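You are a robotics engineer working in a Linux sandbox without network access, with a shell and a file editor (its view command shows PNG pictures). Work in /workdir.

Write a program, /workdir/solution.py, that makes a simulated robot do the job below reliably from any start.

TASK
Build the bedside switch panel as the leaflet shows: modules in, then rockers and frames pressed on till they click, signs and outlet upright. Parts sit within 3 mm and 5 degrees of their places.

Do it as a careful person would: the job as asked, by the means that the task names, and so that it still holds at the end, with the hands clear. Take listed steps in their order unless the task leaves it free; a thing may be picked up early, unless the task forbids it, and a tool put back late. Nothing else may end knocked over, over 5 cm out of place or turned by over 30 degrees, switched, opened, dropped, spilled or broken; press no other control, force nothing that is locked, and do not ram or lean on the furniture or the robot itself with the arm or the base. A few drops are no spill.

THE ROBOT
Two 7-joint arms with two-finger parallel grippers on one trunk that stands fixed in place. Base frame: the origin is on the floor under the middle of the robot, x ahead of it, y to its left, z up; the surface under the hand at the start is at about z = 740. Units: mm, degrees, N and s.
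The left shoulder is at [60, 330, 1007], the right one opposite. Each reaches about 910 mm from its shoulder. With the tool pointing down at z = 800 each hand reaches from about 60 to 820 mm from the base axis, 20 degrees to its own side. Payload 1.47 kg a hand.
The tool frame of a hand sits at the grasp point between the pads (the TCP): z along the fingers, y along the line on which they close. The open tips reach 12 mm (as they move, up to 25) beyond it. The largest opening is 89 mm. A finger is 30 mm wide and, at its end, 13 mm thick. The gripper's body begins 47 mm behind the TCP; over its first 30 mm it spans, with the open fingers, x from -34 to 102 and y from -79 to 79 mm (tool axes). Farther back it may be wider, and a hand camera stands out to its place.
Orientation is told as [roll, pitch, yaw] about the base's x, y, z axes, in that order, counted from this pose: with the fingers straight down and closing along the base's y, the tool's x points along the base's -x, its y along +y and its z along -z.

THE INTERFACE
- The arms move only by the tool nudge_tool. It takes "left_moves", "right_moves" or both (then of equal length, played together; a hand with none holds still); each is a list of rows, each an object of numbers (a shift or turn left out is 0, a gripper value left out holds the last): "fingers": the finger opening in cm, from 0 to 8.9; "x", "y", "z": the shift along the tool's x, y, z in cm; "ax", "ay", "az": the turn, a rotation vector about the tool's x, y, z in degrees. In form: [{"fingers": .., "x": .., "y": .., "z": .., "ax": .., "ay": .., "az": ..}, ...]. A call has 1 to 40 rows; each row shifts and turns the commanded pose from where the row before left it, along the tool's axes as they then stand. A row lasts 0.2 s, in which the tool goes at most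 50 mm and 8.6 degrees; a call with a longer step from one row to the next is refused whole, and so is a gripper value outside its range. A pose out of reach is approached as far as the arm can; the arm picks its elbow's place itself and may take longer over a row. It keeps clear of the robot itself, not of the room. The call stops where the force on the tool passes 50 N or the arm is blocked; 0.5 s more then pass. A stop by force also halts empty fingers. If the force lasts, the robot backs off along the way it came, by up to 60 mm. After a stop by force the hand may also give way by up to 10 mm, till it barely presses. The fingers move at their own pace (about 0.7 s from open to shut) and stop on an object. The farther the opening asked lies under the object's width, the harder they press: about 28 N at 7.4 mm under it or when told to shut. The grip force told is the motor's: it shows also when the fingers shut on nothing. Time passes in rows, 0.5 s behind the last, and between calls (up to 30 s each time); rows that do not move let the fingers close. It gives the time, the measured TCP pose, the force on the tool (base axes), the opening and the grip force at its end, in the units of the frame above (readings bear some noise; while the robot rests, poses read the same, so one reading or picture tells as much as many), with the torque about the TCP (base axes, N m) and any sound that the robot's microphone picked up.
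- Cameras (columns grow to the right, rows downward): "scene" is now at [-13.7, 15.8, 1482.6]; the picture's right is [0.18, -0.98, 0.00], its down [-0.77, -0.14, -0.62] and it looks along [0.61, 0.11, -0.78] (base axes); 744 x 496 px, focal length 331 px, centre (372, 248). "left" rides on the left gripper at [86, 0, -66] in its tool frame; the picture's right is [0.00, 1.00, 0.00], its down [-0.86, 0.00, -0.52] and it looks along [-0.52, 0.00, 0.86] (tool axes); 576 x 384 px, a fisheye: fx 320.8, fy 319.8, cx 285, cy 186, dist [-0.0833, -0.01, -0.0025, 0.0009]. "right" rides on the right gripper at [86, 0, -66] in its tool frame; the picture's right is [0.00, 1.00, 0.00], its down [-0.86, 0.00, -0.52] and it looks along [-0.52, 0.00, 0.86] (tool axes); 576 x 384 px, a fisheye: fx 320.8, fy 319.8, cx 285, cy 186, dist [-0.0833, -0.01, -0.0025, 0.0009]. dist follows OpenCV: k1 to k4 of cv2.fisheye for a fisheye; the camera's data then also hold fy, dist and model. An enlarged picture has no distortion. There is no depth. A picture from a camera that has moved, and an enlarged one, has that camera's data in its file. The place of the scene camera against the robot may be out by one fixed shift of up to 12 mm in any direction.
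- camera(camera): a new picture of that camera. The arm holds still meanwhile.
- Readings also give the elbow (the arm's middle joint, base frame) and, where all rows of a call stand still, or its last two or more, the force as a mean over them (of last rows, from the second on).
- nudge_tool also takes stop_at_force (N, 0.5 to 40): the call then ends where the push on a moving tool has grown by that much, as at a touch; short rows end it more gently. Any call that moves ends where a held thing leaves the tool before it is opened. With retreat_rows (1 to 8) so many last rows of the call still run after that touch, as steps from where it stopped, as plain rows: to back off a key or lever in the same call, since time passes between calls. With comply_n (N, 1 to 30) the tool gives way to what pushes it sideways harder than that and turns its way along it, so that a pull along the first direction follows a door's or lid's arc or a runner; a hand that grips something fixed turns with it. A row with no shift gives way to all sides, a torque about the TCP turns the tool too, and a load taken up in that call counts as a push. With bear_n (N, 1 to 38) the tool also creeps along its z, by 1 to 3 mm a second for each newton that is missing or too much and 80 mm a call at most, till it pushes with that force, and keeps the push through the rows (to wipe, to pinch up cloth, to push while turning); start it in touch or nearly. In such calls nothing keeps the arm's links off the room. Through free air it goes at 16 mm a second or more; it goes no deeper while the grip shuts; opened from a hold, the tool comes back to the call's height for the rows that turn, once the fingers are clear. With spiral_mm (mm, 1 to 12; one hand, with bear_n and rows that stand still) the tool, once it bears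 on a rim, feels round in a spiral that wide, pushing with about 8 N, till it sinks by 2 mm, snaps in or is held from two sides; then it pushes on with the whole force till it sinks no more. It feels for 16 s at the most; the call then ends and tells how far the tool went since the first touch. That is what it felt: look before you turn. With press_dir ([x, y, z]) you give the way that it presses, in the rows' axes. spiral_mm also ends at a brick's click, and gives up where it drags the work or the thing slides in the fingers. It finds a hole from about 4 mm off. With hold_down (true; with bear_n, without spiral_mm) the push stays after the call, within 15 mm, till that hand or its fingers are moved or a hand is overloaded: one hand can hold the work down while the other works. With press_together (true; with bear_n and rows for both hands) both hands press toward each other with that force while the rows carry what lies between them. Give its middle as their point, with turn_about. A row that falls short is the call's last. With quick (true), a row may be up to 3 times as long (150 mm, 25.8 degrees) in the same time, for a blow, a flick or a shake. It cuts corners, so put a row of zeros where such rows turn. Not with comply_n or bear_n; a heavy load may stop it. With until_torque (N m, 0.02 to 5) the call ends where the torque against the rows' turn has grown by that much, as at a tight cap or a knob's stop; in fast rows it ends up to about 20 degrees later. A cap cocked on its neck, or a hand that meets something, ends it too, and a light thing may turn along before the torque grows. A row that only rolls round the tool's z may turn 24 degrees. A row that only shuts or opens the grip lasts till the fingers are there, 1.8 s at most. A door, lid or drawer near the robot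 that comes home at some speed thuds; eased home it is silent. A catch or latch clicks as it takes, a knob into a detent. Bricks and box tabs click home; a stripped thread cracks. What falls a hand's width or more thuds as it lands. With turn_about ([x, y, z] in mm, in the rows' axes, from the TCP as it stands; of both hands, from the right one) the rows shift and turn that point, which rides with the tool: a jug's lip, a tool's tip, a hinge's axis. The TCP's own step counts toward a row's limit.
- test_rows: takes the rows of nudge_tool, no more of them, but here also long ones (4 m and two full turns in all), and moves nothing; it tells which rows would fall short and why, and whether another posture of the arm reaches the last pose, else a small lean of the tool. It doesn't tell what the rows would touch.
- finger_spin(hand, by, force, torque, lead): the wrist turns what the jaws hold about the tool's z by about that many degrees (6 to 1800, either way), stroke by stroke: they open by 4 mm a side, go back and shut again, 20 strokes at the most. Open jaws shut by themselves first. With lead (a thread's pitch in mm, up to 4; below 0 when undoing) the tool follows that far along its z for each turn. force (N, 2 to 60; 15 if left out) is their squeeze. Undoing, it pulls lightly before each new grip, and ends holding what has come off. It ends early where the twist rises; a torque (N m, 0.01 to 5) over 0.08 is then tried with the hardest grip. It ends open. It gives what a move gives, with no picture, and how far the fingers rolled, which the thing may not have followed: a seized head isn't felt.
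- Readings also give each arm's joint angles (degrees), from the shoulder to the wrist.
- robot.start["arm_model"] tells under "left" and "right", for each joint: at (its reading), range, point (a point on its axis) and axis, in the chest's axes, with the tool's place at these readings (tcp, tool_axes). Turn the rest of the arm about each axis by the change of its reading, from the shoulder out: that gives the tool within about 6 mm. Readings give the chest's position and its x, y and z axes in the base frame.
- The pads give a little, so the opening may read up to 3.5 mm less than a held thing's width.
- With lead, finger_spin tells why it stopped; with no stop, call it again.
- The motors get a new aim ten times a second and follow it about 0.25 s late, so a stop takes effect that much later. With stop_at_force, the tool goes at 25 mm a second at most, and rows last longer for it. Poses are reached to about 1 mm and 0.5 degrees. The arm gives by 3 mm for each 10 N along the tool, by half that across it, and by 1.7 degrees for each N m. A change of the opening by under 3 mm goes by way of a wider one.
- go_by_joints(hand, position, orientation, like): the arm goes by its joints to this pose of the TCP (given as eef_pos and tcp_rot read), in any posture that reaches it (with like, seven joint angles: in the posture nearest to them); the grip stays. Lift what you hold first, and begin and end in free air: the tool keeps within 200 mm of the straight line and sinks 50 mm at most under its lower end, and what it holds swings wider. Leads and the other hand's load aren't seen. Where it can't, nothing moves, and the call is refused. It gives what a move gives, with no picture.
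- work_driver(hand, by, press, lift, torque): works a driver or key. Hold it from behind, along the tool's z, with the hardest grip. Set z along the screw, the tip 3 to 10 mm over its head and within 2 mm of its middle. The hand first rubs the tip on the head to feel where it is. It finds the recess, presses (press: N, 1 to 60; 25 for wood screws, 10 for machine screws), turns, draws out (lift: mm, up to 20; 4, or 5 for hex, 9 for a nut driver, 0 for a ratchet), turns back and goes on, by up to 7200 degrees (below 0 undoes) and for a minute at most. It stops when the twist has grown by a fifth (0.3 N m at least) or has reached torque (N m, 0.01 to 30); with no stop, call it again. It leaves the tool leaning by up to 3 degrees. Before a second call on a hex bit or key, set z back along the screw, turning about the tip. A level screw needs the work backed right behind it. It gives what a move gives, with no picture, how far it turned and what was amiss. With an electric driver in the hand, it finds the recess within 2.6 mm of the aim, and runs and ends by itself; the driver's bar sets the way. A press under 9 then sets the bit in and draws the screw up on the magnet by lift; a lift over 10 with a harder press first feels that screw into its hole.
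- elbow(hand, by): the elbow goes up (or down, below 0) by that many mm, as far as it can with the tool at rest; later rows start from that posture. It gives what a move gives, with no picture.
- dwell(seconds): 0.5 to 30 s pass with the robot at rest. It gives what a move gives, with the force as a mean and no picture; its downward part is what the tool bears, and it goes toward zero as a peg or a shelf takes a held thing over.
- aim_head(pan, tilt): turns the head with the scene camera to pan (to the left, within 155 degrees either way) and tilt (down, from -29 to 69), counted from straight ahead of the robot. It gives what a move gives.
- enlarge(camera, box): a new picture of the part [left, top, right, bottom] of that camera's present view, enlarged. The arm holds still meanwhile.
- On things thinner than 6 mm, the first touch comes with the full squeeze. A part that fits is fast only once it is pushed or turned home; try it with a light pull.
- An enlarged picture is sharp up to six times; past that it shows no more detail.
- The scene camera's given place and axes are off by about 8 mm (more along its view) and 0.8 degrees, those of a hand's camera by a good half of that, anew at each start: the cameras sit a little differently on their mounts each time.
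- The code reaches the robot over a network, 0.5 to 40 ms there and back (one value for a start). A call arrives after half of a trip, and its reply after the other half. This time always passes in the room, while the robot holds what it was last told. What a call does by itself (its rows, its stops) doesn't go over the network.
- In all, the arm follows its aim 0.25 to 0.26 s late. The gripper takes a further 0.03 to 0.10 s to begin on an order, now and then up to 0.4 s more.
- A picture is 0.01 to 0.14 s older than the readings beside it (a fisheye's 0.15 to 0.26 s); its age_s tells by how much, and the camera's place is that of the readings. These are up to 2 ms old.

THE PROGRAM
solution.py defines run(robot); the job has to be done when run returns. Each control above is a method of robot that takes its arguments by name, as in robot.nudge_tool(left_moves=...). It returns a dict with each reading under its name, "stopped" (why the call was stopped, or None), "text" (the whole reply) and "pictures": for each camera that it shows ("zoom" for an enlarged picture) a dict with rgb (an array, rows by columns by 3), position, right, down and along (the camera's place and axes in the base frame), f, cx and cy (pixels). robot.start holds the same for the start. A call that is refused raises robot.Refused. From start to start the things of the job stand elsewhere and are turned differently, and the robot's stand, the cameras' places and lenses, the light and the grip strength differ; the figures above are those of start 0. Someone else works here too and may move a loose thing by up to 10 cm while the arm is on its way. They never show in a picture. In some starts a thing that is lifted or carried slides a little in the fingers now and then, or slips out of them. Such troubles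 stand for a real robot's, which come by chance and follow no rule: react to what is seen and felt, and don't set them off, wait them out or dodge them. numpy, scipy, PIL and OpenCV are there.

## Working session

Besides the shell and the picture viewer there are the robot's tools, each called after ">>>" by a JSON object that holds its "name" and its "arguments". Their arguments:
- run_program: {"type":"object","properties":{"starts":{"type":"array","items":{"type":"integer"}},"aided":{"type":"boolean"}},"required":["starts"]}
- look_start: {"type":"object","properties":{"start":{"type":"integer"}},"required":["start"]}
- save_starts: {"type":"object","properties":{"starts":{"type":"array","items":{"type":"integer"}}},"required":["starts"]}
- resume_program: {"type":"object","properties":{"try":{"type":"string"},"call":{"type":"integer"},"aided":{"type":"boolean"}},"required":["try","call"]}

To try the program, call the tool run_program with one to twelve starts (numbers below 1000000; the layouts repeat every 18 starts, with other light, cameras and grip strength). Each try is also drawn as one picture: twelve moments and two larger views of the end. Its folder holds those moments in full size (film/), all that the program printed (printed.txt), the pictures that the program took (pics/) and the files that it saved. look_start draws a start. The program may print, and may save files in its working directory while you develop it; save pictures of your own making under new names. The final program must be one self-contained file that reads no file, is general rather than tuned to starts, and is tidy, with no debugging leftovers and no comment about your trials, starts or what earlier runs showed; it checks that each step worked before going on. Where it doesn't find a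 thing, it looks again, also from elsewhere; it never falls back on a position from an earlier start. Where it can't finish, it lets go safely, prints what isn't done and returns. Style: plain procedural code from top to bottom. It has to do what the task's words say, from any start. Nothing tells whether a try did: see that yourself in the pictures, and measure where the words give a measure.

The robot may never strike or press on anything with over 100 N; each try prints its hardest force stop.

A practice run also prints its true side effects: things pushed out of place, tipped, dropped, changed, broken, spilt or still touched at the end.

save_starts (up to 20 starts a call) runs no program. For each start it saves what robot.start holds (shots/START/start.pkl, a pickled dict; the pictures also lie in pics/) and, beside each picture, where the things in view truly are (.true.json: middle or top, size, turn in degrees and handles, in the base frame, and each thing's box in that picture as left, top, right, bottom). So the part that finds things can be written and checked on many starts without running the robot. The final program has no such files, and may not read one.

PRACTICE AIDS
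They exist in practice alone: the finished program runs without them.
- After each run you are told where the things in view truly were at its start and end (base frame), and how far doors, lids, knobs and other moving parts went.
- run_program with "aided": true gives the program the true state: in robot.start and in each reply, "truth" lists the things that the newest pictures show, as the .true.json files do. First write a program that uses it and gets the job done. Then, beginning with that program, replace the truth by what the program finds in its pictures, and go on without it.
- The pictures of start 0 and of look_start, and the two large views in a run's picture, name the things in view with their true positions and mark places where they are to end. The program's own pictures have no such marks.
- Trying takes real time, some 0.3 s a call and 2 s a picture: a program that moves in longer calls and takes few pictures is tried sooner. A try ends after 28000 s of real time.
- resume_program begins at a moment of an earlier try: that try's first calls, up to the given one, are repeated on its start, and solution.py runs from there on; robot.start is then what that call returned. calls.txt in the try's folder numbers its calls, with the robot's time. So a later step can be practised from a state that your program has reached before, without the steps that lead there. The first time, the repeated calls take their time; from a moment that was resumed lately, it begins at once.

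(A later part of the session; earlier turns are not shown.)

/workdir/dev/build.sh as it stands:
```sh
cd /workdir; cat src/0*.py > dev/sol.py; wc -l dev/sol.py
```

```bash
cd /workdir; cat src/06*.py src/07*.py
```

```text
# ---------------------------------------------------------------- looking

HAND_CAMERA = pose((86, 0, -66), np.array([[0, -0.856, -0.517], [1, 0, 0], [0, -0.517, 0.856]]))
MAT_SHADE = 0.45


def hand_view(job, hand, spot, span=280):
    """An enlarged view from a hand, so many of its camera's pixels wide, as near about a spot as can be."""
    call(job, "dwell", seconds=0.5)
    camera = job.robot.start["pictures"][hand]
    ray = moved(inverse(tool(job, hand) @ HAND_CAMERA), spot)
    angle = math.radians(angle_between(ray, Z))
    radius = camera["f"] * angle * (1 + camera["dist"][0] * angle ** 2)
    middle = ray[:2] / (length(ray[:2]) + 1e-9) * radius + [camera["cx"], camera["cy"]]
    corner = np.clip(middle - span / 2, 0, np.array(camera["rgb"].shape[1::-1]) - span).astype(int)
    view = view_of(call(job, "enlarge", camera=hand, box=np.r_[corner, corner + span].tolist())["pictures"]["zoom"])
    view.eye, view.white = job.bias[hand] @ view.eye @ job.mount[hand], job.white[hand]
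    opening = opening_of(job, hand) + 3
    view.screens = [(tool(job, hand), finger_blocks(opening, opening))]
    return view


def head_view(job):
    """A sharp view of the table, put together from enlarged tiles."""
    whole = view_of(call(job, "camera", camera="scene")["pictures"]["scene"])
    size = np.array(whole.image.shape[1::-1])
    scope = project(whole, np.array([[170, -480, 740], [170, 560, 740], [880, -560, 740], [880, 660, 740], [1000, 0, 1030]]))
    low, high, tile = np.maximum(scope.min(0), 0), np.minimum(scope.max(0), size), size * whole.f / 1300
    lefts, tops = (np.linspace(low[k], high[k] - tile[k], math.ceil((high[k] - low[k]) / tile[k])) for k in (0, 1))
    boxes = [[int(left), int(top), int(left + tile[0]), int(top + tile[1])] for top in tops for left in lefts]
    view = stitched(whole, [view_of(call(job, "enlarge", camera="scene", box=box)["pictures"]["zoom"]) for box in boxes])
    view.eye, view.white = view.eye @ job.mount["scene"], job.white["scene"]
    return view


def rail_colour(view, panel):
    """The colour of the panel's rails, which are a neutral grey."""
    points = np.array([(x + step, y, 0) for x in BAYS for step in range(-30, 31, 10) for y in (-32, 32)])
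    points = points[in_sight(view, PANEL, panel, points)]
    return np.nanmedian(sample(view.image, project(view, moved(panel, points))[None])[0], 0)


def levelled(at, height):
    return pose((at[0, 3], at[1, 3], height), turn(Z * bearing(at[:3, 0])))


def sight_panel(view, guess):
    """The panel's pose in a hand's view, from a guess that may be some centimetres off."""
    maps = evidence(from_above(view, guess[:3, 3], (170, 280)))
    at = sweep(maps, PANEL, [guess @ pose(axes=turn(Z * yaw)) for yaw in np.arange(-6, 6.1, 1.5)], 36)[0][1]
    for radii in ((6, 4, 3, 2), (1.5, 1, 0.7)):
        at = fit(PANEL, at, [view], radii, (6, 6, 10, 1, 1, 3))
    return at


def calibrate(job, hand):
    """Finds from four views of the panel how a hand's camera sits. Gives the panel's pose as that arm reads it."""
    marks = corners(block(120, 90, 0, 0, -60 * SIDES[hand]))[::2]
    guess, sightings, whites = job.panel, [], []
    for roll, tilt in ((90, 0), (0, 35), (0, -12), (-90, 0)):
        spot = moved(guess, marks.mean(0))
        camera = tool_pose(hand, spot, roll) @ pose(axes=turn(Y * tilt)) @ pose((0, 0, -110))
        swing(job, hand, camera)
        view = hand_view(job, hand, spot, 320)
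        at = sight_panel(view, guess)
        if agreement(view, PANEL, at, 1.0) > 0.6:
            guess = levelled(at, at[2, 3])
            sightings.append((view.eye, moved(inverse(view.eye) @ at, marks)))
            whites.append(rail_colour(view, at))
    if len(sightings) < 3:
        return None

    def misses(values):
        mount, panel = pose(values[:3], turn(values[3:6])), guess @ pose(values[6:9], turn(Z * values[9]))
        apart = [moved(eye @ mount, seen) - moved(panel, marks) for eye, seen in sightings]
        return np.r_[np.ravel(apart) / 1.4, values[:3] / 3, values[3:6] / 0.3]

    values = least_squares(misses, np.zeros(10)).x
    job.mount[hand] = job.mount[hand] @ pose(values[:3], turn(values[3:6]))
    job.white[hand] = np.median(whites, 0)
    return guess @ pose(values[6:9], turn(Z * values[9]))


def panel_from_afar(view):
    """The panel's pose in a view of the head, or None."""
    at, score = rough_panel(view)
    for radii in ((8, 6, 4, 3), (2, 1.5, 1)):
        at = fit(PANEL, at, [view], radii, (10, 10, 12, 1, 1, 4))
    return at if score > 500 else None


def find_mat(view, panel):
    guess = panel @ pose((0, 82, MAT_TOP - PANEL_TOP))
    maps = evidence(from_above(view, guess[:3, 3], (330, 560)))
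    at = sweep(maps, MAT, [guess @ pose(axes=turn(Z * yaw)) for yaw in np.arange(-12, 12.1, 0.5)], 110)[0][1]
    return fit(MAT, at, [view], (3, 2, 1.5), (4, 4, 0.01, 0.01, 0.01, 1))


def assembly(job):
    """The panel with what is in it, as a thing to look for; the parts have some play and count for less."""
    pieces = [(PANEL, np.zeros(3), 1)] + [(SHAPES[seat.kind], seat.at[:3, 3], 0.3) for seat in job.done]
    return Record(points=np.concatenate([one.points + place for one, place, _ in pieces]),
                  ways=np.concatenate([one.ways for one, _, _ in pieces]),
                  shares=np.concatenate([one.shares * weight for one, _, weight in pieces]),
                  blocks=np.concatenate([one.blocks + place for one, place, _ in pieces]))


def sight_seat(job, view, seat):
    """A seat's pose by a hand's view of the panel around it, or None if the panel is not there."""
    thing, anchor = assembly(job), pose(seat.at[:3, 3] * X)
    best, most = None, 0.45
    for shift in ((0, 0), (4, 0), (-4, 0), (0, 4), (0, -4)):
        at = fit(thing, job.panel @ pose((*shift, 0)), [view], (4, 3, 2, 1.2, 0.8, 0.5), (4, 4, 2, 0.3, 0.3, 1), anchor)
        share = agreement(view, thing, at, 0.7)
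        if share > most:
            best, most = at, share
        if most > 0.7:
            break
    job.note = most  # DEBUG
    if best is None:
        return None
    place = best @ seat.at
    place = levelled(place, place[2, 3])
    job.panel = levelled(place @ inverse(seat.at), PANEL_TOP)
    return place


def sight_held(view, thing, guess):
    """The pose of a part between the fingers, where it may have slid or lie the other way round; or None."""
    middle = pose(thing.middle)
    maps = evidence(from_above(view, moved(guess, thing.middle), 85), True)
    starts = [guess]
    for spin in (0, 180) if thing.family in ("rocker", "outlet") else (0,):
        poses = [guess @ middle @ pose(axes=turn(Y * tip) @ turn(Z * (spin + skew))) @ inverse(middle)
                 for tip in range(-30, 31, 10) for skew in (-5, 0, 5)]
        starts += [at for _, at in sweep(maps, thing, poses, 14)[:3]]
    best, most = None, 0.25
    for start in starts:
        at = fit(thing, start, [view], (3, 2, 1.2, 0.8, 0.5), (3, 1.5, 2, 1, 3, 2), middle)
        quality = worth(maps, thing, at)[1] - angle_between(at[:3, 2], guess[:3, 2]) / 200
        between_pads = abs(moved(inverse(guess) @ at, thing.middle)[1]) < 3
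        if quality > most + 0.02 and between_pads and agreement(view, thing, at, 0.7) > 0.6:
            best, most = at, quality
    view.note = most  # DEBUG
    return best


def known_things(job, but=None):
    return [(job.panel, [PANEL_BODY])] + seated(job) + [(part.at, SHAPES[part.kind].hull) for part in job.loose if part is not but]


def missing_kinds(job):
    kinds = [seat.kind for step in LEAFLET_STEPS for seat in step if not is_done(job, seat)]
    for part in job.loose:
        like = [kind for kind in kinds if kind == part.kind] or [
            kind for kind in kinds if SHAPES[kind].family == SHAPES[part.kind].family]
        if like:
            kinds.remove(like[0])
    return kinds


def is_done(job, seat):
    return any(one is seat for one in job.done)


def look_alikes(job, part):
    """The kinds, of those still to be put in, for which a part may have been taken from afar or from behind."""
    family, due = SHAPES[part.kind].family, {seat.kind for step in LEAFLET_STEPS for seat in step if not is_done(job, seat)}
    return [kind for kind in SHAPES if kind in due and kind != part.kind and SHAPES[kind].family == family]


def beyond_doubt(found):
    return found.quality > 0.35 and found.agreement > 0.82


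def inspect(job, hand, part):
    """Measures a part, and its neighbours, from close by. Gives the best fit for it."""
    spot = moved(part.at, SHAPES[part.kind].middle)
    view = hand_view(job, hand, spot, 340 if part.fallen else 280)
    fingers = view.screens
    for other in job.loose:
        place = moved(other.at, SHAPES[other.kind].middle)
        pixel = project(view, place)
        if other is not part and not other.sure and length(place - spot) < 100 and 50 < pixel.min() and pixel.max() < 500:
            view.screens = fingers + known_things(job, other)
            found = locate(job, [other.kind], view, place, 10, [other.at])
            if beyond_doubt(found):
                other.at, other.sure = found.at, True
    others, twins = known_things(job, part), look_alikes(job, part)
    its_like = [(at, hull) for at, hull in others if hull is SHAPES[part.kind].hull]
    around = its_like if on_panel(job, part) else others
    tries = [([part.kind] + (twins if "module" in part.kind else []), 14, False, around),
             ([part.kind] + twins, 14, True, around), ([part.kind], 80, True, others)]
    fits = []
    for kinds, reach, fallen, screens in tries[2:] + [([part.kind], 80, True, its_like)] if part.fallen else tries:
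        view.screens = fingers + screens
        fits.append(locate(job, kinds, view, spot, reach, [part.at], fallen))
        if beyond_doubt(fits[-1]):
            return fits[-1]
    return max(fits, key=lambda found: found.worth)


def loose_part(found):
    return Record(kind=found.kind, at=found.at, sure=False, fallen=False, failures=[])


def take_stock(job, view, fallen):
    """Adds the missing parts that a wide view shows to those that are known. Gives spots worth a closer look."""
    points = moved(job.mat, np.array(list(itertools.product(range(-370, 371, 20), range(-140, 141, 20), [0]))))
    shade = np.nanmedian(np.r_[sample(view.image, project(view, points)[None])[0, :, 1], view.white[1] - MAT_SHADE])
    view.white = view.white + shade + MAT_SHADE - view.white[1]
    view.screens += known_things(job)
    parts, doubts = survey(job, view, missing_kinds(job), fallen)
    job.loose += [loose_part(found) for found in parts]
    families = {SHAPES[kind].family for kind in missing_kinds(job)}
    return [moved(found.at, SHAPES[found.kind].middle) for found in sorted(doubts, key=lambda found: -found.quality)
            if found.quality > 0.15 and SHAPES[found.kind].family in families]


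# ---------------------------------------------------------------- planning grips

PALM = np.array([block(72, 162, -77, -44), block(38, 40, -86, -44, 86), block(120, 112, -200, -85, -8),
                 block(130, 130, -310, -200)])
TABLE_BODY = block(4000, 4000, 0, TABLE_TOP)
TILTS = (-28, -14, 0, 14, 28, 42, 55)


def gaps(poses, blocks, things):
    """For each pose of the blocks, how far they keep from the things; below 0 they overlap."""
    result = np.full(len(poses), np.inf)
    middles, halves = blocks.mean(1), np.ptp(blocks, axis=1) / 2
    for at, others in things:
        others = np.asarray(others)
        relative = inverse(at) @ poses
        own = relative[:, :3, :3].transpose(0, 2, 1)
        crossed = np.cross(np.eye(3)[:, None], own[:, None]).reshape(-1, 9, 3) + 1e-7
        normals = np.concatenate([np.broadcast_to(np.eye(3), own.shape), own, crossed / length(crossed)[..., None]], 1)
        normals = normals.transpose(0, 2, 1)
        apart = ((middles @ own + relative[:, None, :3, 3]) @ normals)[:, :, None] - (others.mean(1) @ normals)[:, None]
        spans = (halves @ np.abs(own @ normals))[:, :, None] + (np.ptp(others, axis=1) / 2 @ np.abs(normals))[:, None]
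        result = np.minimum(result, (np.abs(apart) - spans).max(3).min((1, 2)))
    return result


def seated(job):
    return [(job.panel @ seat.at, SHAPES[seat.kind].hull) for seat in job.done]


def surroundings(job, part):
    """What a hand has to keep off while it handles a part, and spots on the mat with the room around them."""
    others = [(other.at, SHAPES[other.kind].hull) for other in job.loose if other is not part] + job.blocked
    scene = Record(things=others + [(job.leaflet, [LEAFLET_BODY + [[-3, 0, 0], [3, 3, 3]]])],
                   panel=[(job.panel, [PANEL_BODY])] + seated(job),
                   floors=[(np.eye(4), [TABLE_BODY]), (job.mat, [MAT_BODY + [[-2, -2, 0], [2, 2, 0]]])], stands={})
    grid = moved(job.mat, np.array(list(itertools.product(range(-348, 349, 12), range(-120, 121, 12), [2]))))
    room = gaps(np.array([pose(spot) for spot in grid]), block(0, 0, 0, 0)[None], scene.things + scene.panel)
    chosen = []
    for k in np.argsort(length(grid - job.panel[:3, 3]) / 1000 - np.minimum(room, 60)):
        if room[k] > 18 and (length(grid[chosen] - grid[k]) > 35).all():
            chosen.append(k)
    scene.spots, scene.room = grid[chosen], room[chosen]
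    return scene


def clearance(scene, poses, width, opening, on_panel=False):
    """For each pose of a hand that closes on a width: how far it keeps from the things, and from the floors."""
    fingers = finger_blocks(width, opening)
    things, floors = (scene.things, scene.floors + scene.panel) if on_panel else (scene.things + scene.panel, scene.floors)
    middle, spread = poses[:, :3, 3].mean(0), np.ptp(poses[:, :2, 3], axis=0).max()

    def near(reach):
        return [(at, blocks) for at, blocks in things if length(at[:2, 3] - middle[:2]) < reach + spread + np.abs(blocks).max()]

    return (np.minimum(gaps(poses, fingers, near(110)), gaps(poses, PALM, near(230) + floors)),
            gaps(poses, fingers, floors))


def reach_left(hand, poses):
    """For each tool pose, how much farther the arm could stretch; below 0 it or its wrist cannot get there."""
    fingers, outward = poses[:, :3, 2], (poses[:, :3, 3] - SHOULDERS[hand]) * [1, 1, 0]
    distance = length(outward)
    outward = outward / distance[:, None]
    lean_out, lean_aside = (fingers * outward).sum(1), np.cross(outward, fingers)[:, 2]
    back = fingers * lean_out[:, None] - outward
    wrist = poses[:, :3, 3] - 247 * fingers + 76 * back / length(back)[:, None] - SHOULDERS[hand]
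    stretch = np.maximum(length(wrist), length(wrist + Z * 85))
    rolled = (poses[:, :3, 0] * outward).sum(1) < -0.85 * length(poses[:, :2, 0])
    awkward = rolled | (np.abs(lean_aside) > np.where(lean_out > 0.4, 0.35, 0.55)) | (lean_out < -0.55)
    return np.where(awkward, -1, np.minimum(643 - stretch, distance - 170 - 300 * np.maximum(lean_out, 0)))


def ease(job, hand, poses):
    """How comfortable tool poses are for an arm; minus infinity for those that it cannot take."""
    left = reach_left(hand, poses)
    for at in job.out_of_reach[hand]:
        left[(length((poses - at)[:, :2, 3]) < 25) & ((poses[:, :3, :3] * at[:3, :3]).sum((1, 2)) > 2.8)] = -1
    return np.where(left > 0, ramp(left, 0, 60) + 0.5 * (hand == job.hand), -np.inf)


def twist(job, hand, poses):
    """A toll on turning a hand far from how it stands."""
    return 0.4 * (1 - poses[:, :3, 0] @ job.aim[hand][:3, 0])


def on_panel(job, part):
    return bool(inside(job.panel, PANEL_BODY, moved(part.at, SHAPES[part.kind].middle)))


def straight_plans(job, scene, part, seat, margin):
    """Ways to take a part by its ends, square, and carry it straight to its seat; the best first."""
    thing = SHAPES[part.kind]
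    if angle_between(part.at[:3, 2], Z) > 20:
        return []
    handle = thing.handles[0][0]
    width = np.ptp(handle[:, 1])
    choices = np.array(list(itertools.product((0,) if seat.offset else (0, -3, 3), (1.4, 2.9), (0, 180))))
    grips = np.array([pose((seat.offset + shift, 0, handle[0, 2] + rise + fingertip(width)), turn(Z * roll) @ TOOL_DOWN)
                      for shift, rise, roll in choices])
    ends = job.panel @ seat.at @ grips
    found = []
    for spin, play in itertools.product((0, 180) if thing.family in ("module", "frame") else (0,), (12, 7)):
        at, opening = part.at @ pose(axes=turn(Z * spin)), min(width + play, WIDEST)
        beside, below = clearance(scene, at @ grips, width, opening, on_panel(job, part))
        merits = 2 * ramp(beside, 0, 5) + play / 10 - np.abs(choices[:, 0]) / 4 - choices[:, 1]
        for hand in SIDES:
            rolls = np.array([[posture(hand, one)[1] for one in poses] for poses in (at @ grips, ends)])
            totals = merits + ease(job, hand, at @ grips) + ease(job, hand, ends) - twist(job, hand, at @ grips)
            totals -= np.abs(rolls[0] - rolls[1]) / 200 + ramp(np.abs(rolls).max(0), 115, 150)
            totals = np.where((beside > margin) & (below > 0.4), totals, -np.inf)
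            best = totals.argmax()
            found.append(Record(merit=totals[best], hand=hand, grip=at @ grips[best], held=inverse(grips[best]),
                                width=width, opening=opening, slim=False, end=ends[best], rest=None))
    return best_first(found)


def best_first(plans):
    return sorted((plan for plan in plans if np.isfinite(plan.merit)), key=lambda plan: -plan.merit)


def upper_side(at):
    """The axis of a part, with its sign, that points up the most."""
    axis = np.abs(at[2, :3]).argmax()
    return np.eye(3)[axis] * np.sign(at[2, axis])


def holds(job, scene, part, margin):
    """Sets of like ways to take hold of a part: for each handle, side and tilt, the tool poses and their merits."""
    thing = SHAPES[part.kind]
    its_floor = [(pose(Z * (lowest(thing, part.at) - TABLE_TOP)), [TABLE_BODY])]
    sideways = (-4, 0, 4) if thing.family == "frame" else range(-14, 15, 2)
    shifts = np.array([(x, 0, z) for x in sideways for z in (-12, -8, -5, -3, -1.2, 3)])
    for (handle, axis), side, skew in itertools.product(thing.handles, (1, -1), (0,) if margin > 2 else (0, -12, 12)):
        across, size = side * part.at[:3, axis], np.ptp(handle, axis=0)
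        if abs(across[2]) > 0.68:
            continue
        ahead = np.cross(across, -Z) / length(across[:2])
        upright = pose(moved(part.at, handle.mean(0)), np.array([ahead, across, np.cross(ahead, across)]).T @ turn(X * skew))
        counts = np.where(np.arange(3) == axis, 1, np.ceil(size)).astype(int)
        face = moved(part.at, handle[0] + (np.indices(counts).reshape(3, -1).T + 0.5) / counts * size)
        face += across * size[axis] / 2 * np.sign(across @ upright[:3, 2]) * -1
        bottom = moved(inverse(upright), face)[:, 2].max() + 0.5
        width, opening = size[axis], min(size[axis] + 10, WIDEST)
        for tilt in TILTS:
            poses = np.tile(upright @ pose(axes=turn(Y * tilt)), (len(shifts), 1, 1))
            tips = moved(upright, shifts + Z * (bottom - 15 * abs(math.sin(math.radians(tilt)))))
            poses[:, :3, 3] = tips - poses[0, :3, 2] * fingertip(width)
            local = (face - tips[:, None]) @ poses[0, :3, :3]
            areas = ((np.abs(local[..., 0]) < 15) & (np.abs(local[..., 2] + 17) < 17)).mean(1) * size.prod() / width
            use = (areas > 30) & (np.maximum(*(reach_left(hand, poses) for hand in SIDES)) > 0)
            if not use.any():
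                continue
            poses, areas = poses[use], areas[use]
            beside, below = clearance(scene, poses, width, opening, on_panel(job, part))
            below = np.minimum(below, gaps(poses, finger_blocks(width, width), its_floor))
            merits = 3 * np.sqrt(ramp(areas, 20, 140)) + 2 * ramp(beside, 0, 6) + ramp(below, 0, 5)
            merits -= np.abs(shifts[use, 0]) / 30 + steepness(tilt) + (opening - width < 6) + abs(across[2]) + abs(skew) / 12
            use = (beside > margin) & (below > 0.8)
            if use.any():
                yield Record(poses=poses[use], merits=merits[use], areas=areas[use], width=width, opening=opening)


def steepness(tilt):
    return max(tilt, -2 * tilt) ** 2 / 3000


def set_downs(thing, held, up):
    """Tilts of the tool at which a held part, when let go, settles with a side up; each with a toll."""
    toward = held[:3, :3] @ up
    if abs(toward[1]) > 0.3:
        return []
    exact = math.degrees(math.atan2(toward[0], -toward[2]))
    size = np.ptp(thing.corners, axis=0)
    tipping = math.degrees(math.atan2(np.abs(np.cross(held[1, :3], up)) @ size - 2.6, np.abs(up) @ size))
    tilts = [(exact + share * tipping, 2 * abs(share)) for share in (0, -0.3, 0.3, -0.55, 0.55)]
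    return [(tilt, toll + steepness(tilt)) for tilt, toll in tilts if TILTS[0] - 2 < tilt < TILTS[-1] + 2]


def hang(thing, helds, width, tilt):
    """For each hold, with the tool at a tilt: how far the part hangs under the TCP, and under the fingers."""
    tilted = pose(axes=TOOL_DOWN @ turn(Y * tilt))
    rows = (tilted @ helds)[..., 2, :]
    bottom = (rows[..., :3] @ thing.corners.T).min(-1) + rows[..., 3]
    return -bottom, moved(tilted, corners(finger_blocks(width, width)))[:, 2].min() - bottom


def regrips(job, scene, part, margin, shift):
    """Ways to take a part and set it down more nearly face up or, if a shift will do, just elsewhere; best first."""
    thing, now = SHAPES[part.kind], upper_side(part.at)
    ups = [up for up in np.concatenate([np.eye(3), -np.eye(3)]) if up @ Z > now @ Z or shift and up @ now > 0]
    found = []
    for hold in holds(job, scene, part, margin) if ups else ():
        helds = np.linalg.inv(hold.poses) @ part.at
        for up, hand in itertools.product(ups, SIDES):
            for tilt, toll in set_downs(thing, helds[0], up):
                free = hang(thing, helds, hold.width, tilt)[1]
                merits = hold.merits + ramp(free, -2, 4) + ease(job, hand, hold.poses) - twist(job, hand, hold.poses)
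                merits = np.where(free > -2, merits, -np.inf)
                best = merits.argmax()
                found.append(Record(merit=merits[best] - toll + 10 * (up @ Z), hand=hand, grip=hold.poses[best],
                                    held=helds[best], width=hold.width, opening=hold.opening,
                                    slim=hold.areas[best] < 60, tilt=tilt, up=up))
    return best_first(found)


def put_downs(job, scene, part, seat, plan):
    """The plan of a regrip, completed in turn by each place on the mat where it can end; the best first."""
    thing, hand, goal = SHAPES[part.kind], plan.hand, (job.panel @ seat.at)[:3, 3]
    rolls = np.arange(-135, 136, 15)
    if hand not in scene.stands:
        scene.stands[hand] = np.array([[tool_pose(hand, spot, roll) for roll in rolls] for spot in scene.spots])
    ends = scene.stands[hand] @ pose(axes=turn(Y * plan.tilt))
    ends[..., :3, 3] -= ends[..., :3, :3] @ moved(plan.held, thing.middle)
    under_tcp, under_fingers = hang(thing, plan.held, plan.width, plan.tilt)
    ends[..., 2, 3] = MAT_TOP + under_tcp - min(under_fingers, 0)
    outward = {one: (scene.spots - SHOULDERS[one])[:, :2] for one in SIDES}
    merits = 2 * ramp(scene.room, 20, 60) - (length(scene.spots - part.at[:3, 3]) + length(scene.spots - goal)) / 400
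    merits = merits[:, None] + ease(job, hand, ends.reshape(-1, 4, 4)).reshape(-1, len(rolls)) - np.abs(rolls) / 200
    if plan.up @ Z > 0:
        takers = [length(outward[one]) for one in SIDES if length((goal - SHOULDERS[one])[:2]) < 710]
        merits += 10 * ramp(np.min(takers or [length(outward[hand])], 0), 715, 670)[:, None]
    else:
        leaning = scene.stands[hand][:, len(rolls) // 2] @ pose(Z * -14, turn(Y * TILTS[-1])) @ pose(Z * -24)
        merits += (3 * (gaps(leaning, PALM, scene.things + scene.panel) > 3) + 2 * ramp(length(outward[hand]), 640, 560))[:, None]
        hinges = (ends @ plan.held)[..., :2, 0 if plan.up @ Y else 1]
        merits -= 5 * np.abs((hinges * outward[hand][:, None]).sum(2)) / length(outward[hand])[:, None]
    order = [k for k in np.argsort(-merits.ravel())[:120] if np.isfinite(merits.flat[k])]
    if order:
        ends, merits = ends.reshape(-1, 4, 4)[order], merits.ravel()[order]
        room = np.minimum(clearance(scene, ends, plan.width, plan.opening)[0],
                          gaps(ends @ plan.held, thing.hull, scene.things + scene.panel) - 3)
        for k in np.argsort(-merits - 2 * ramp(room, 4, 14)):
            if room[k] > 4:
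                yield Record(**{**vars(plan), "end": ends[k], "rest": come_to_rest(thing, ends[k] @ plan.held, plan.up)})


def come_to_rest(thing, at, up):
    """The pose in which a part ends that is let go on one edge and falls flat, with a side up."""
    axis = np.cross(at[:3, :3] @ up, Z)
    points = moved(at, thing.corners)
    edge = points[points[:, 2].argmin()]
    fall = turn(axis / (length(axis) + 1e-9) * angle_between(at[:3, :3] @ up, Z))
    rest = pose(edge, fall) @ pose(-edge) @ at
    return shifted(rest, Z * (MAT_TOP - lowest(thing, rest)))


def detours(job, scene, part, seat, margin, shift):
    """Ways to take a part to a spot on the mat from where it can go on to its seat; the best first."""
    dead_ends = []
    for regrip in regrips(job, scene, part, margin, shift)[:40 if shift else 6]:
        fresh = (plan for plan in put_downs(job, scene, part, seat, regrip)
                 if not any(alike(plan.rest, other, 30, 40) for other in dead_ends))
        for plan in itertools.islice(fresh, 3):
            later = Record(kind=part.kind, at=plan.rest)
            if straight_plans(job, scene, later, seat, 2.5) or any(detours(job, scene, later, seat, 2.5, False)):
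                yield plan
                break
            dead_ends.append(plan.rest)
        if len(dead_ends) > (20 if shift else 3):
            return


def choose_plan(job, part, seat, only_aside=False):
    """The best next step for a part, with as much room around the fingers as can be had; None if there is none."""
    scene = surroundings(job, part)
    for margin in (2.5, 0.5, -1.5):
        straight = [] if only_aside else straight_plans(job, scene, part, seat, margin)
        for plan in itertools.chain(straight, detours(job, scene, part, seat, margin, True)):
            if sum(alike(plan.grip, grip, 8, 12) for grip in part.failures) < 2:
                return plan
    return None
```

```bash
cd /workdir; cat src/08*.py src/09*.py; sh dev/build.sh
```

```text
# ---------------------------------------------------------------- handling

CARRY_HEIGHT = 816.0
NOTHING = np.zeros((0, 3))


def overhang(at, load=NOTHING):
    """How far the fingers, or the corners of what they hold, hang under the TCP."""
    return -(np.concatenate([corners(finger_blocks(50, 50)), load]) @ at[2, :3]).min()


def route(job, hand, start, target, load):
    """Poses by which a tool crosses from over one pose to over another, above all the parts and clear of the leaflet."""
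    height = CARRY_HEIGHT + max(overhang(start, load), overhang(target, load))
    first, last = (shifted(at, Z * max(height - at[2, 3], 0)) for at in (start, target))
    leaflet, back = [(job.leaflet, [LEAFLET_BODY])], -100 * job.mat[:3, 1]
    wanted = min(gaps(np.array([first, last]), PALM, leaflet).min() - 2, 25)
    for stops in ([], [shifted(first, back)], [shifted(last, back)], [shifted(first, back), shifted(last, back)]):
        way = [first, *stops, last]
        if gaps(np.concatenate([path(hand, *leg, 30) for leg in zip(way, way[1:])]), PALM, leaflet).min() > wanted:
            break
    return way


def holding(job, hand, width):
    return abs(opening_of(job, hand) - width) < 3.6


def travel(job, hand, target, load=NOTHING):
    """Takes a tool, open or with a load, to a pose or as near over it as is safe. Tells whether it got there."""
    width = opening_of(job, hand) if len(load) else WIDEST
    for _ in range(3):
        first, *way = route(job, hand, job.aim[hand], target, load)
        if not alike(first, job.aim[hand], 3, 1):
            glide(job, hand, first, step=25)
        if not len(load) and opening_of(job, hand) < WIDEST - 3:
            set_fingers(job, hand, WIDEST)
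        for stop in way:
            if holding(job, hand, width):
                swing(job, hand, stop)
        if not holding(job, hand, width):
            return False
        if alike(tool(job, hand), way[-1], 5, 3):
            return True
    job.out_of_reach[hand].append(target)
    return False


def lower(job, hand, target, step=5.0, force=6.0):
    """Goes down to a pose, or till the tool meets something. Gives the height that is left."""
    glide(job, hand, target, step=step, stop_at_force=force)
    return tool(job, hand)[2, 3] - target[2, 3]


def rise(job, hand, height, step=15.0):
    """Straight up. After a push the aim of the arm lies deeper than the tool, so it may take a second go."""
    goal = tool(job, hand)[2, 3] + height
    for _ in range(3):
        job.aim[hand] = tool(job, hand)
        if goal - job.aim[hand][2, 3] > 4:
            glide(job, hand, shifted(job.aim[hand], Z * (goal - job.aim[hand][2, 3])), step=step)


def rest(job):
    if job.hand:
        travel(job, job.hand, rest_pose(job.hand))
        job.hand = None


def take_over(job, hand):
    if job.hand != hand:
        rest(job)
        job.hand = hand


def over_grip(plan):
    """Where a hand waits to look at the part that it is about to take: drawn back, and with its camera not low."""
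    tilt = math.degrees(math.asin(plan.grip[2, 0]))
    tips = plan.grip @ pose(Z * 20, turn(Y * -min(tilt, 0)))
    return shifted(tips @ pose(Z * -105), Z * 85 * (1 - math.cos(math.radians(max(tilt, 0)))))


def overlook(job, spot, distance, roll=0):
    """A hand and a pose for it from which its camera looks down on a spot."""
    def merit(hand, at, tilt):
        room = gaps(at[None], PALM, [(job.leaflet, [LEAFLET_BODY])])[0]
        return (max(ease(job, hand, at[None])[0], -9) - 9 * (room < 15) - abs(tilt - 20) / 50
                - length(spot - SHOULDERS[hand]) / 1000 - abs(posture(hand, at)[1] - roll) / 60)

    choices = [(hand, tool_pose(hand, spot, own_roll) @ pose(axes=turn(Y * tilt)) @ pose(Z * -distance), tilt)
               for hand in SIDES for tilt in (20, 5, 35) for own_roll in (roll, roll - 60, roll + 60)]
    return max(choices, key=lambda one: merit(*one))[:2]


def forget(job, part):
    job.loose = [one for one in job.loose if one is not part]


def is_known(job, part):
    return any(one is part for one in job.loose)


def examine(job, part, plan=None):
    """Measures a part from where a plan starts and, in doubt, from other sides. Forgets it if it is not there."""
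    start, hint = part.at, None
    for roll in (0, 45, -45):
        spot = moved(part.at, SHAPES[part.kind].middle)
        hand, hover = (plan.hand, over_grip(plan)) if plan and not roll else overlook(job, spot, 130, roll)
        take_over(job, hand)
        travel(job, hand, hover)
        found = inspect(job, hand, part)
        likely = found.quality > 0.3 and found.agreement > 0.6
        if beyond_doubt(found) or likely and hint and alike(found.at, hint.at, 3, 8):
            part.kind, part.at, part.sure, part.fallen = found.kind, found.at, True, False
            return True
        if likely:
            hint, part.at = found, found.at
        elif roll and not hint:
            break
    job.phantoms += [] if part.sure else [(part.kind, start)]
    forget(job, part)
    return False


def take(job, part, plan):
    """Grips a part as planned. Gives its pose in the tool's frame, or None with the hand clear again."""
    hand, grip = plan.hand, plan.grip
    clear = max(PANEL_TOP + 14 - grip[2, 3] + overhang(grip), 18)
    glide(job, hand, shifted(grip, Z * (clear + 8)), opening=plan.opening)
    settle(job, hand, shifted(grip, Z * clear), 1.2)
    if plan.opening - plan.width < 6 and lower(job, hand, shifted(grip, Z * 17)) < 3:
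        settle(job, hand, shifted(grip, Z * 15), 0.5)
    if plan.slim:
        lower(job, hand, shifted(grip, Z * 3))
        lower(job, hand, shifted(grip, Z * -3), 1.0, 4.0)
        glide(job, hand, shifted(job.aim[hand], Z * 1.5))
    else:
        lower(job, hand, grip)
    if tool(job, hand)[2, 3] - grip[2, 3] < 3.5:
        set_fingers(job, hand, plan.width - SQUEEZE)
        if holding(job, hand, plan.width):
            held = inverse(tool(job, hand)) @ grip @ plan.held
            held[1, 3] = plan.held[1, 3]
            return held
        set_fingers(job, hand, plan.opening)
    rise(job, hand, 40)
    part.failures.append(grip)
    return None


def mark_dropped(job, hand, part):
    """Notes that a part has left the fingers, and looks where it landed."""
    below = moved(tool(job, hand), Z * 20)
    part.at = levelled(pose(below), ground(job, below))
    part.fallen = True
    print("A", part.kind, "slipped out of the fingers.")
    examine(job, part)


def put_down(job, part, seat, plan):
    """Sets a held part down on the mat, where planned or, if something is in the way, elsewhere."""
    thing, hand = SHAPES[part.kind], plan.hand
    for attempt in range(4):
        arrived = travel(job, hand, plan.end, moved(plan.held, thing.corners))
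        left = lower(job, hand, shifted(plan.end, Z * 6)) + 6 if arrived else math.inf
        if left < 8:
            lower(job, hand, shifted(plan.end, Z * -6), 2.0, 4.0)
        if not holding(job, hand, plan.width):
            return mark_dropped(job, hand, part)
        if left < 8 or attempt == 3:
            break
        job.blocked.append((plan.rest, thing.hull))
        plan = next(put_downs(job, surroundings(job, part), part, seat, plan), plan)
    set_fingers(job, hand, plan.opening + 4 * (plan.opening < 80))
    part.at, part.failures = plan.rest, []
    rise(job, hand, 35)


def line_up(job, hand, part, seat, plan):
    """Brings a held part just over its seat by sight. Gives the seat's pose, or None if the part cannot go in so."""
    thing = SHAPES[part.kind]
    for look in range(4):
        guess = tool(job, hand) @ plan.held
        view = hand_view(job, hand, moved(guess, thing.middle), 340 if thing.family == "frame" else 280)
        at = sight_held(view, thing, guess)
        if at is None and not seat_doubted(job, seat):
            job.unseen.append(seat)
            return None
        at = guess if at is None else at
        plan.held = inverse(tool(job, hand)) @ at
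        view.screens.append((at, thing.hull))
        place = sight_seat(job, view, seat)
        if place is None:
            job.panel_lost = True
            return None
        fingers = corners(finger_blocks(plan.width, plan.width)[::2])
        tips = moved(inverse(plan.held), fingers[fingers[:, 2] > 0])
        crowded = seat.offset and tips[:, 0].mean() * np.sign(seat.offset) < abs(seat.offset) - 3
        if at[:3, 0] @ place[:3, 0] < 0 or crowded or tips[:, 2].min() + seat.at[2, 3] < -1.5:
            return None
        miss = inverse(place) @ at
        job.miss = miss  # DEBUG
        if length(miss[:2, 3]) < 0.3 + 0.2 * look and miss[2, 3] < seat.guided + 4 and length(turn_vector(miss)) < 1.5:
            break
        target = place @ pose(Z * (seat.guided + 2)) @ inverse(plan.held)
        if miss[2, 3] > seat.guided + 10:
            glide(job, hand, shifted(target, Z * 20))
            if lower(job, hand, shifted(target, Z * 4)) > 3:
                return None
        settle(job, hand, target, 0.35)
        if not holding(job, hand, plan.width):
            return None
    return place


def seat_doubted(job, seat):
    return any(one is seat for one in job.unseen)


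def press_home(job, hand, part, seat, plan, place):
    """Lowers a lined-up part into its seat, feeling for it if need be. Tells whether it got home."""
    must_click, clicks = SHAPES[part.kind].family in ("rocker", "frame"), job.clicks
    home = place @ inverse(plan.held)
    lower(job, hand, shifted(job.aim[hand], Z * (home[2, 3] - 2.5 - tool(job, hand)[2, 3])), 1.5 if must_click else 2.5)
    for force, options in ((6, {}), (8, {"spiral_mm": 2.5}), (14, {})):
        left = tool(job, hand)[2, 3] - home[2, 3]
        if job.clicks > clicks or left < 2 and not must_click or not holding(job, hand, plan.width):
            break
        if left > 2 or not options:
            bear(job, hand, force, **options)
    return job.clicks > clicks if must_click else tool(job, hand)[2, 3] - home[2, 3] < 2.5


def sits_well(job, hand, seat):
    """Whether a hand's view shows a module at its place in the panel."""
    thing = SHAPES[seat.kind]
    view = hand_view(job, hand, moved(job.panel @ seat.at, thing.middle + Z * 10))
    fingers, view.screens = view.screens, view.screens + [(job.panel @ seat.at, thing.hull)]
    place = sight_seat(job, view, seat)
    if place is None:
        return False
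    view.screens = fingers + [(place @ inverse(seat.at), assembly(job).blocks)]
    at = fit(thing, place, [view], (2, 1.2, 0.8, 0.5), (1, 1, 2, 1, 1, 1), pose(Z * 30))
    job.miss, job.note = inverse(place) @ at, agreement(view, thing, at, 0.7)  # DEBUG
    return alike(at @ pose(Z * 30), place @ pose(Z * 30), 2.2, 4) and agreement(view, thing, at, 0.7) > 0.55


def check_seat(job, seat):
    """Looks, in doubt from other sides too, whether a module that was let go sits in its seat."""
    for roll in (0, 70, -70):
        if roll:
            hand, hover = overlook(job, (job.panel @ seat.at)[:3, 3] + Z * 30, 90, roll)
            take_over(job, hand)
            travel(job, hand, hover)
        if sits_well(job, job.hand, seat):
            return True
    return False


def put_in(job, part, seat, plan):
    """Takes a held part to its seat and puts it in; if that fails, the part is set down on the mat."""
    thing, hand = SHAPES[part.kind], plan.hand
    if travel(job, hand, job.panel @ seat.at @ inverse(plan.held), moved(plan.held, thing.corners)):
        for _ in range(3):
            place = line_up(job, hand, part, seat, plan) if holding(job, hand, plan.width) else None
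            if place is None:
                break
            over = job.aim[hand]
            if press_home(job, hand, part, seat, plan, place):
                set_fingers(job, hand, plan.width + 12)
                rise(job, hand, 14, 7)
                rise(job, hand, 32)
                if thing.family in ("rocker", "frame") or check_seat(job, seat):
                    forget(job, part)
                    job.done.append(seat)
                else:
                    part.at, part.fallen = job.panel @ seat.at, True
                return
            rise(job, hand, max(over[2, 3] + 3 - tool(job, hand)[2, 3], 6), 4)
    if not holding(job, hand, plan.width):
        return mark_dropped(job, hand, part)
    part.failures.append(plan.grip)
    plan.up, plan.tilt = Z, min(set_downs(thing, plan.held, Z) or [(0, 0)], key=lambda one: one[1])[0]
    back = Record(**{**vars(plan), "end": plan.grip, "rest": part.at})
    put_down(job, part, seat, next(put_downs(job, surroundings(job, part), part, seat, plan), back))


# ---------------------------------------------------------------- the job

def get_bearings(job):
    """Finds the panel, calibrates the cameras on it, and finds the mat, the leaflet and the parts."""
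    call(job, "aim_head", pan=5, tilt=55)
    view = head_view(job)
    seen = panel_from_afar(view)
    if seen is None:
        return False
    job.panel = levelled(seen, PANEL_TOP)
    for hand in SIDES:
        own = calibrate(job, hand)
        swing(job, hand, rest_pose(hand))
        if own is None or hand != "left" and not alike(own, job.panel, 14, 1.5):
            return False
        job.panel = levelled(own, PANEL_TOP) if hand == "left" else job.panel
        change = job.panel @ inverse(own)
        job.bias[hand], job.aim[hand] = change @ job.bias[hand], change @ job.aim[hand]
    eye = job.panel @ inverse(seen) @ view.eye
    job.mount["scene"], view.eye = job.mount["scene"] @ inverse(view.eye) @ eye, eye
    view.white = job.white["scene"] = rail_colour(view, job.panel)
    job.mat = find_mat(view, job.panel)
    job.leaflet = find_leaflet(view, job.mat)[0]
    search(job, lambda: not missing_kinds(job), view, False)
    return True


def overview(job):
    """A view from the head with the arms at rest; it also tells where the panel is if that has been lost."""
    rest(job)
    view = head_view(job)
    seen = panel_from_afar(view)
    if seen is not None and (job.panel_lost or not alike(seen, job.panel, 12, 3)):
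        job.panel, job.panel_lost = levelled(seen, PANEL_TOP), False
    return view


def search(job, content, view, fallen=True):
    """Takes stock from a view of the head and then, till content, from the hands over place after place."""
    leads = take_stock(job, view, fallen)[:3]
    tour = [(-330, -80), (-380, 170), (-130, 170), (-80, -80), (80, -80), (330, -80), (380, 170), (130, 170)]
    seen = []
    for spot in leads + list(moved(job.mat, np.c_[tour, np.zeros(len(tour))])):
        if not content() and all(length(spot - other) > 70 for other in seen):
            seen.append(spot)
            hand, target = overlook(job, spot, 230)
            take_over(job, hand)
            if travel(job, hand, target):
                take_stock(job, hand_view(job, hand, spot, 384), True)


def candidate(job, seat):
    """The part to fetch for a seat: parts and seats of a kind are paired from left to right."""
    def leftward(at):
        return moved(inverse(job.panel), at[:3, 3])[0]

    parts = sorted((part for part in job.loose if part.kind == seat.kind), key=lambda part: leftward(part.at))
    if not parts:
        return next((part for part in job.loose if seat.kind in look_alikes(job, part) and (
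            part.at[2, 2] < 0.8 and not part.sure or part.at[2, 2] < -0.5)), None)
    before = sum(one.kind == seat.kind and one.at[0, 3] < seat.at[0, 3] and not is_done(job, one)
                 for step in LEAFLET_STEPS for one in step)
    return parts[min(before, len(parts) - 1)]


def find_part(job, seat):
    if candidate(job, seat) is None:
        search(job, lambda: candidate(job, seat), overview(job))
    return candidate(job, seat)


def approach(job, part, seat, only_aside=False):
    """Takes a hand over a part, measures it, and gives the plan for it; None if it is gone or cannot be taken."""
    kind = part.kind
    plan = None if part.fallen else choose_plan(job, part, seat, only_aside)
    for look in range(4):
        if not examine(job, part, plan) or part.kind != kind:
            return None
        plan = choose_plan(job, part, seat, only_aside)
        if plan is None or plan.hand == job.hand and alike(over_grip(plan), job.aim[job.hand], 45, 35):
            return plan
        if plan.hand == job.hand and look > 0 and travel(job, plan.hand, over_grip(plan)):
            return plan
    return None


def make_room(job, part):
    """Moves the nearest neighbour of a part that cannot be taken."""
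    for other in sorted(job.loose, key=lambda one: length((one.at - part.at)[:3, 3]))[1:3]:
        seat = next(seat for step in LEAFLET_STEPS for seat in step if seat.kind == other.kind)
        job.blocked.append((pose(part.at[:3, 3]), [block(130, 130, -30, -10)]))
        plan = approach(job, other, seat, True)
        if plan:
            plan.held = take(job, other, plan)
            if plan.held is not None:
                return put_down(job, other, seat, plan)


def fill(job, seat):
    """Fetches a part for a seat and puts it in, by way of the mat where it has to be gripped anew."""
    part = None
    for _ in range(10):
        if job.panel_lost:
            overview(job)
        if not is_known(job, part) or part.kind != seat.kind:
            part = find_part(job, seat)
        if part is None:
            return
        kind, plan = part.kind, approach(job, part, seat)
        if plan:
            plan.held = take(job, part, plan)
            if plan.held is not None:
                (put_in if plan.rest is None and kind == seat.kind else put_down)(job, part, seat, plan)
        elif is_known(job, part) and part.kind == kind:
            make_room(job, part)
            part.failures = []
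        if is_done(job, seat):
            return


def run(robot):
    job = Record(robot=robot, readings=dict(robot.start), clicks=0, hand=None, aim={}, loose=[], done=[], blocked=[],
                 bias={hand: np.eye(4) for hand in SIDES}, mount={name: np.eye(4) for name in (*SIDES, "scene")},
                 white={name: np.zeros(3) for name in (*SIDES, "scene")}, panel_lost=False, phantoms=[], unseen=[],
                 out_of_reach={hand: [] for hand in SIDES})
    for hand in SIDES:
        job.aim[hand] = tool(job, hand)
        go_by_joints(job, hand, rest_pose(hand)) or swing(job, hand, rest_pose(hand))
    if not any(get_bearings(job) for _ in range(3)):
        print("Not done: the panel was not found, so nothing was put in.")
        return
    for step in LEAFLET_STEPS:
        for seat in step + step:
            if not is_done(job, seat):
                fill(job, seat)
        if not all(is_done(job, seat) for seat in step):
            break
    rest(job)
    left = [seat.kind for step in LEAFLET_STEPS for seat in step if not is_done(job, seat)]
    print("Not done: " + ", ".join(left) + "." if left else "The panel is built.")
1686 dev/sol.py
```

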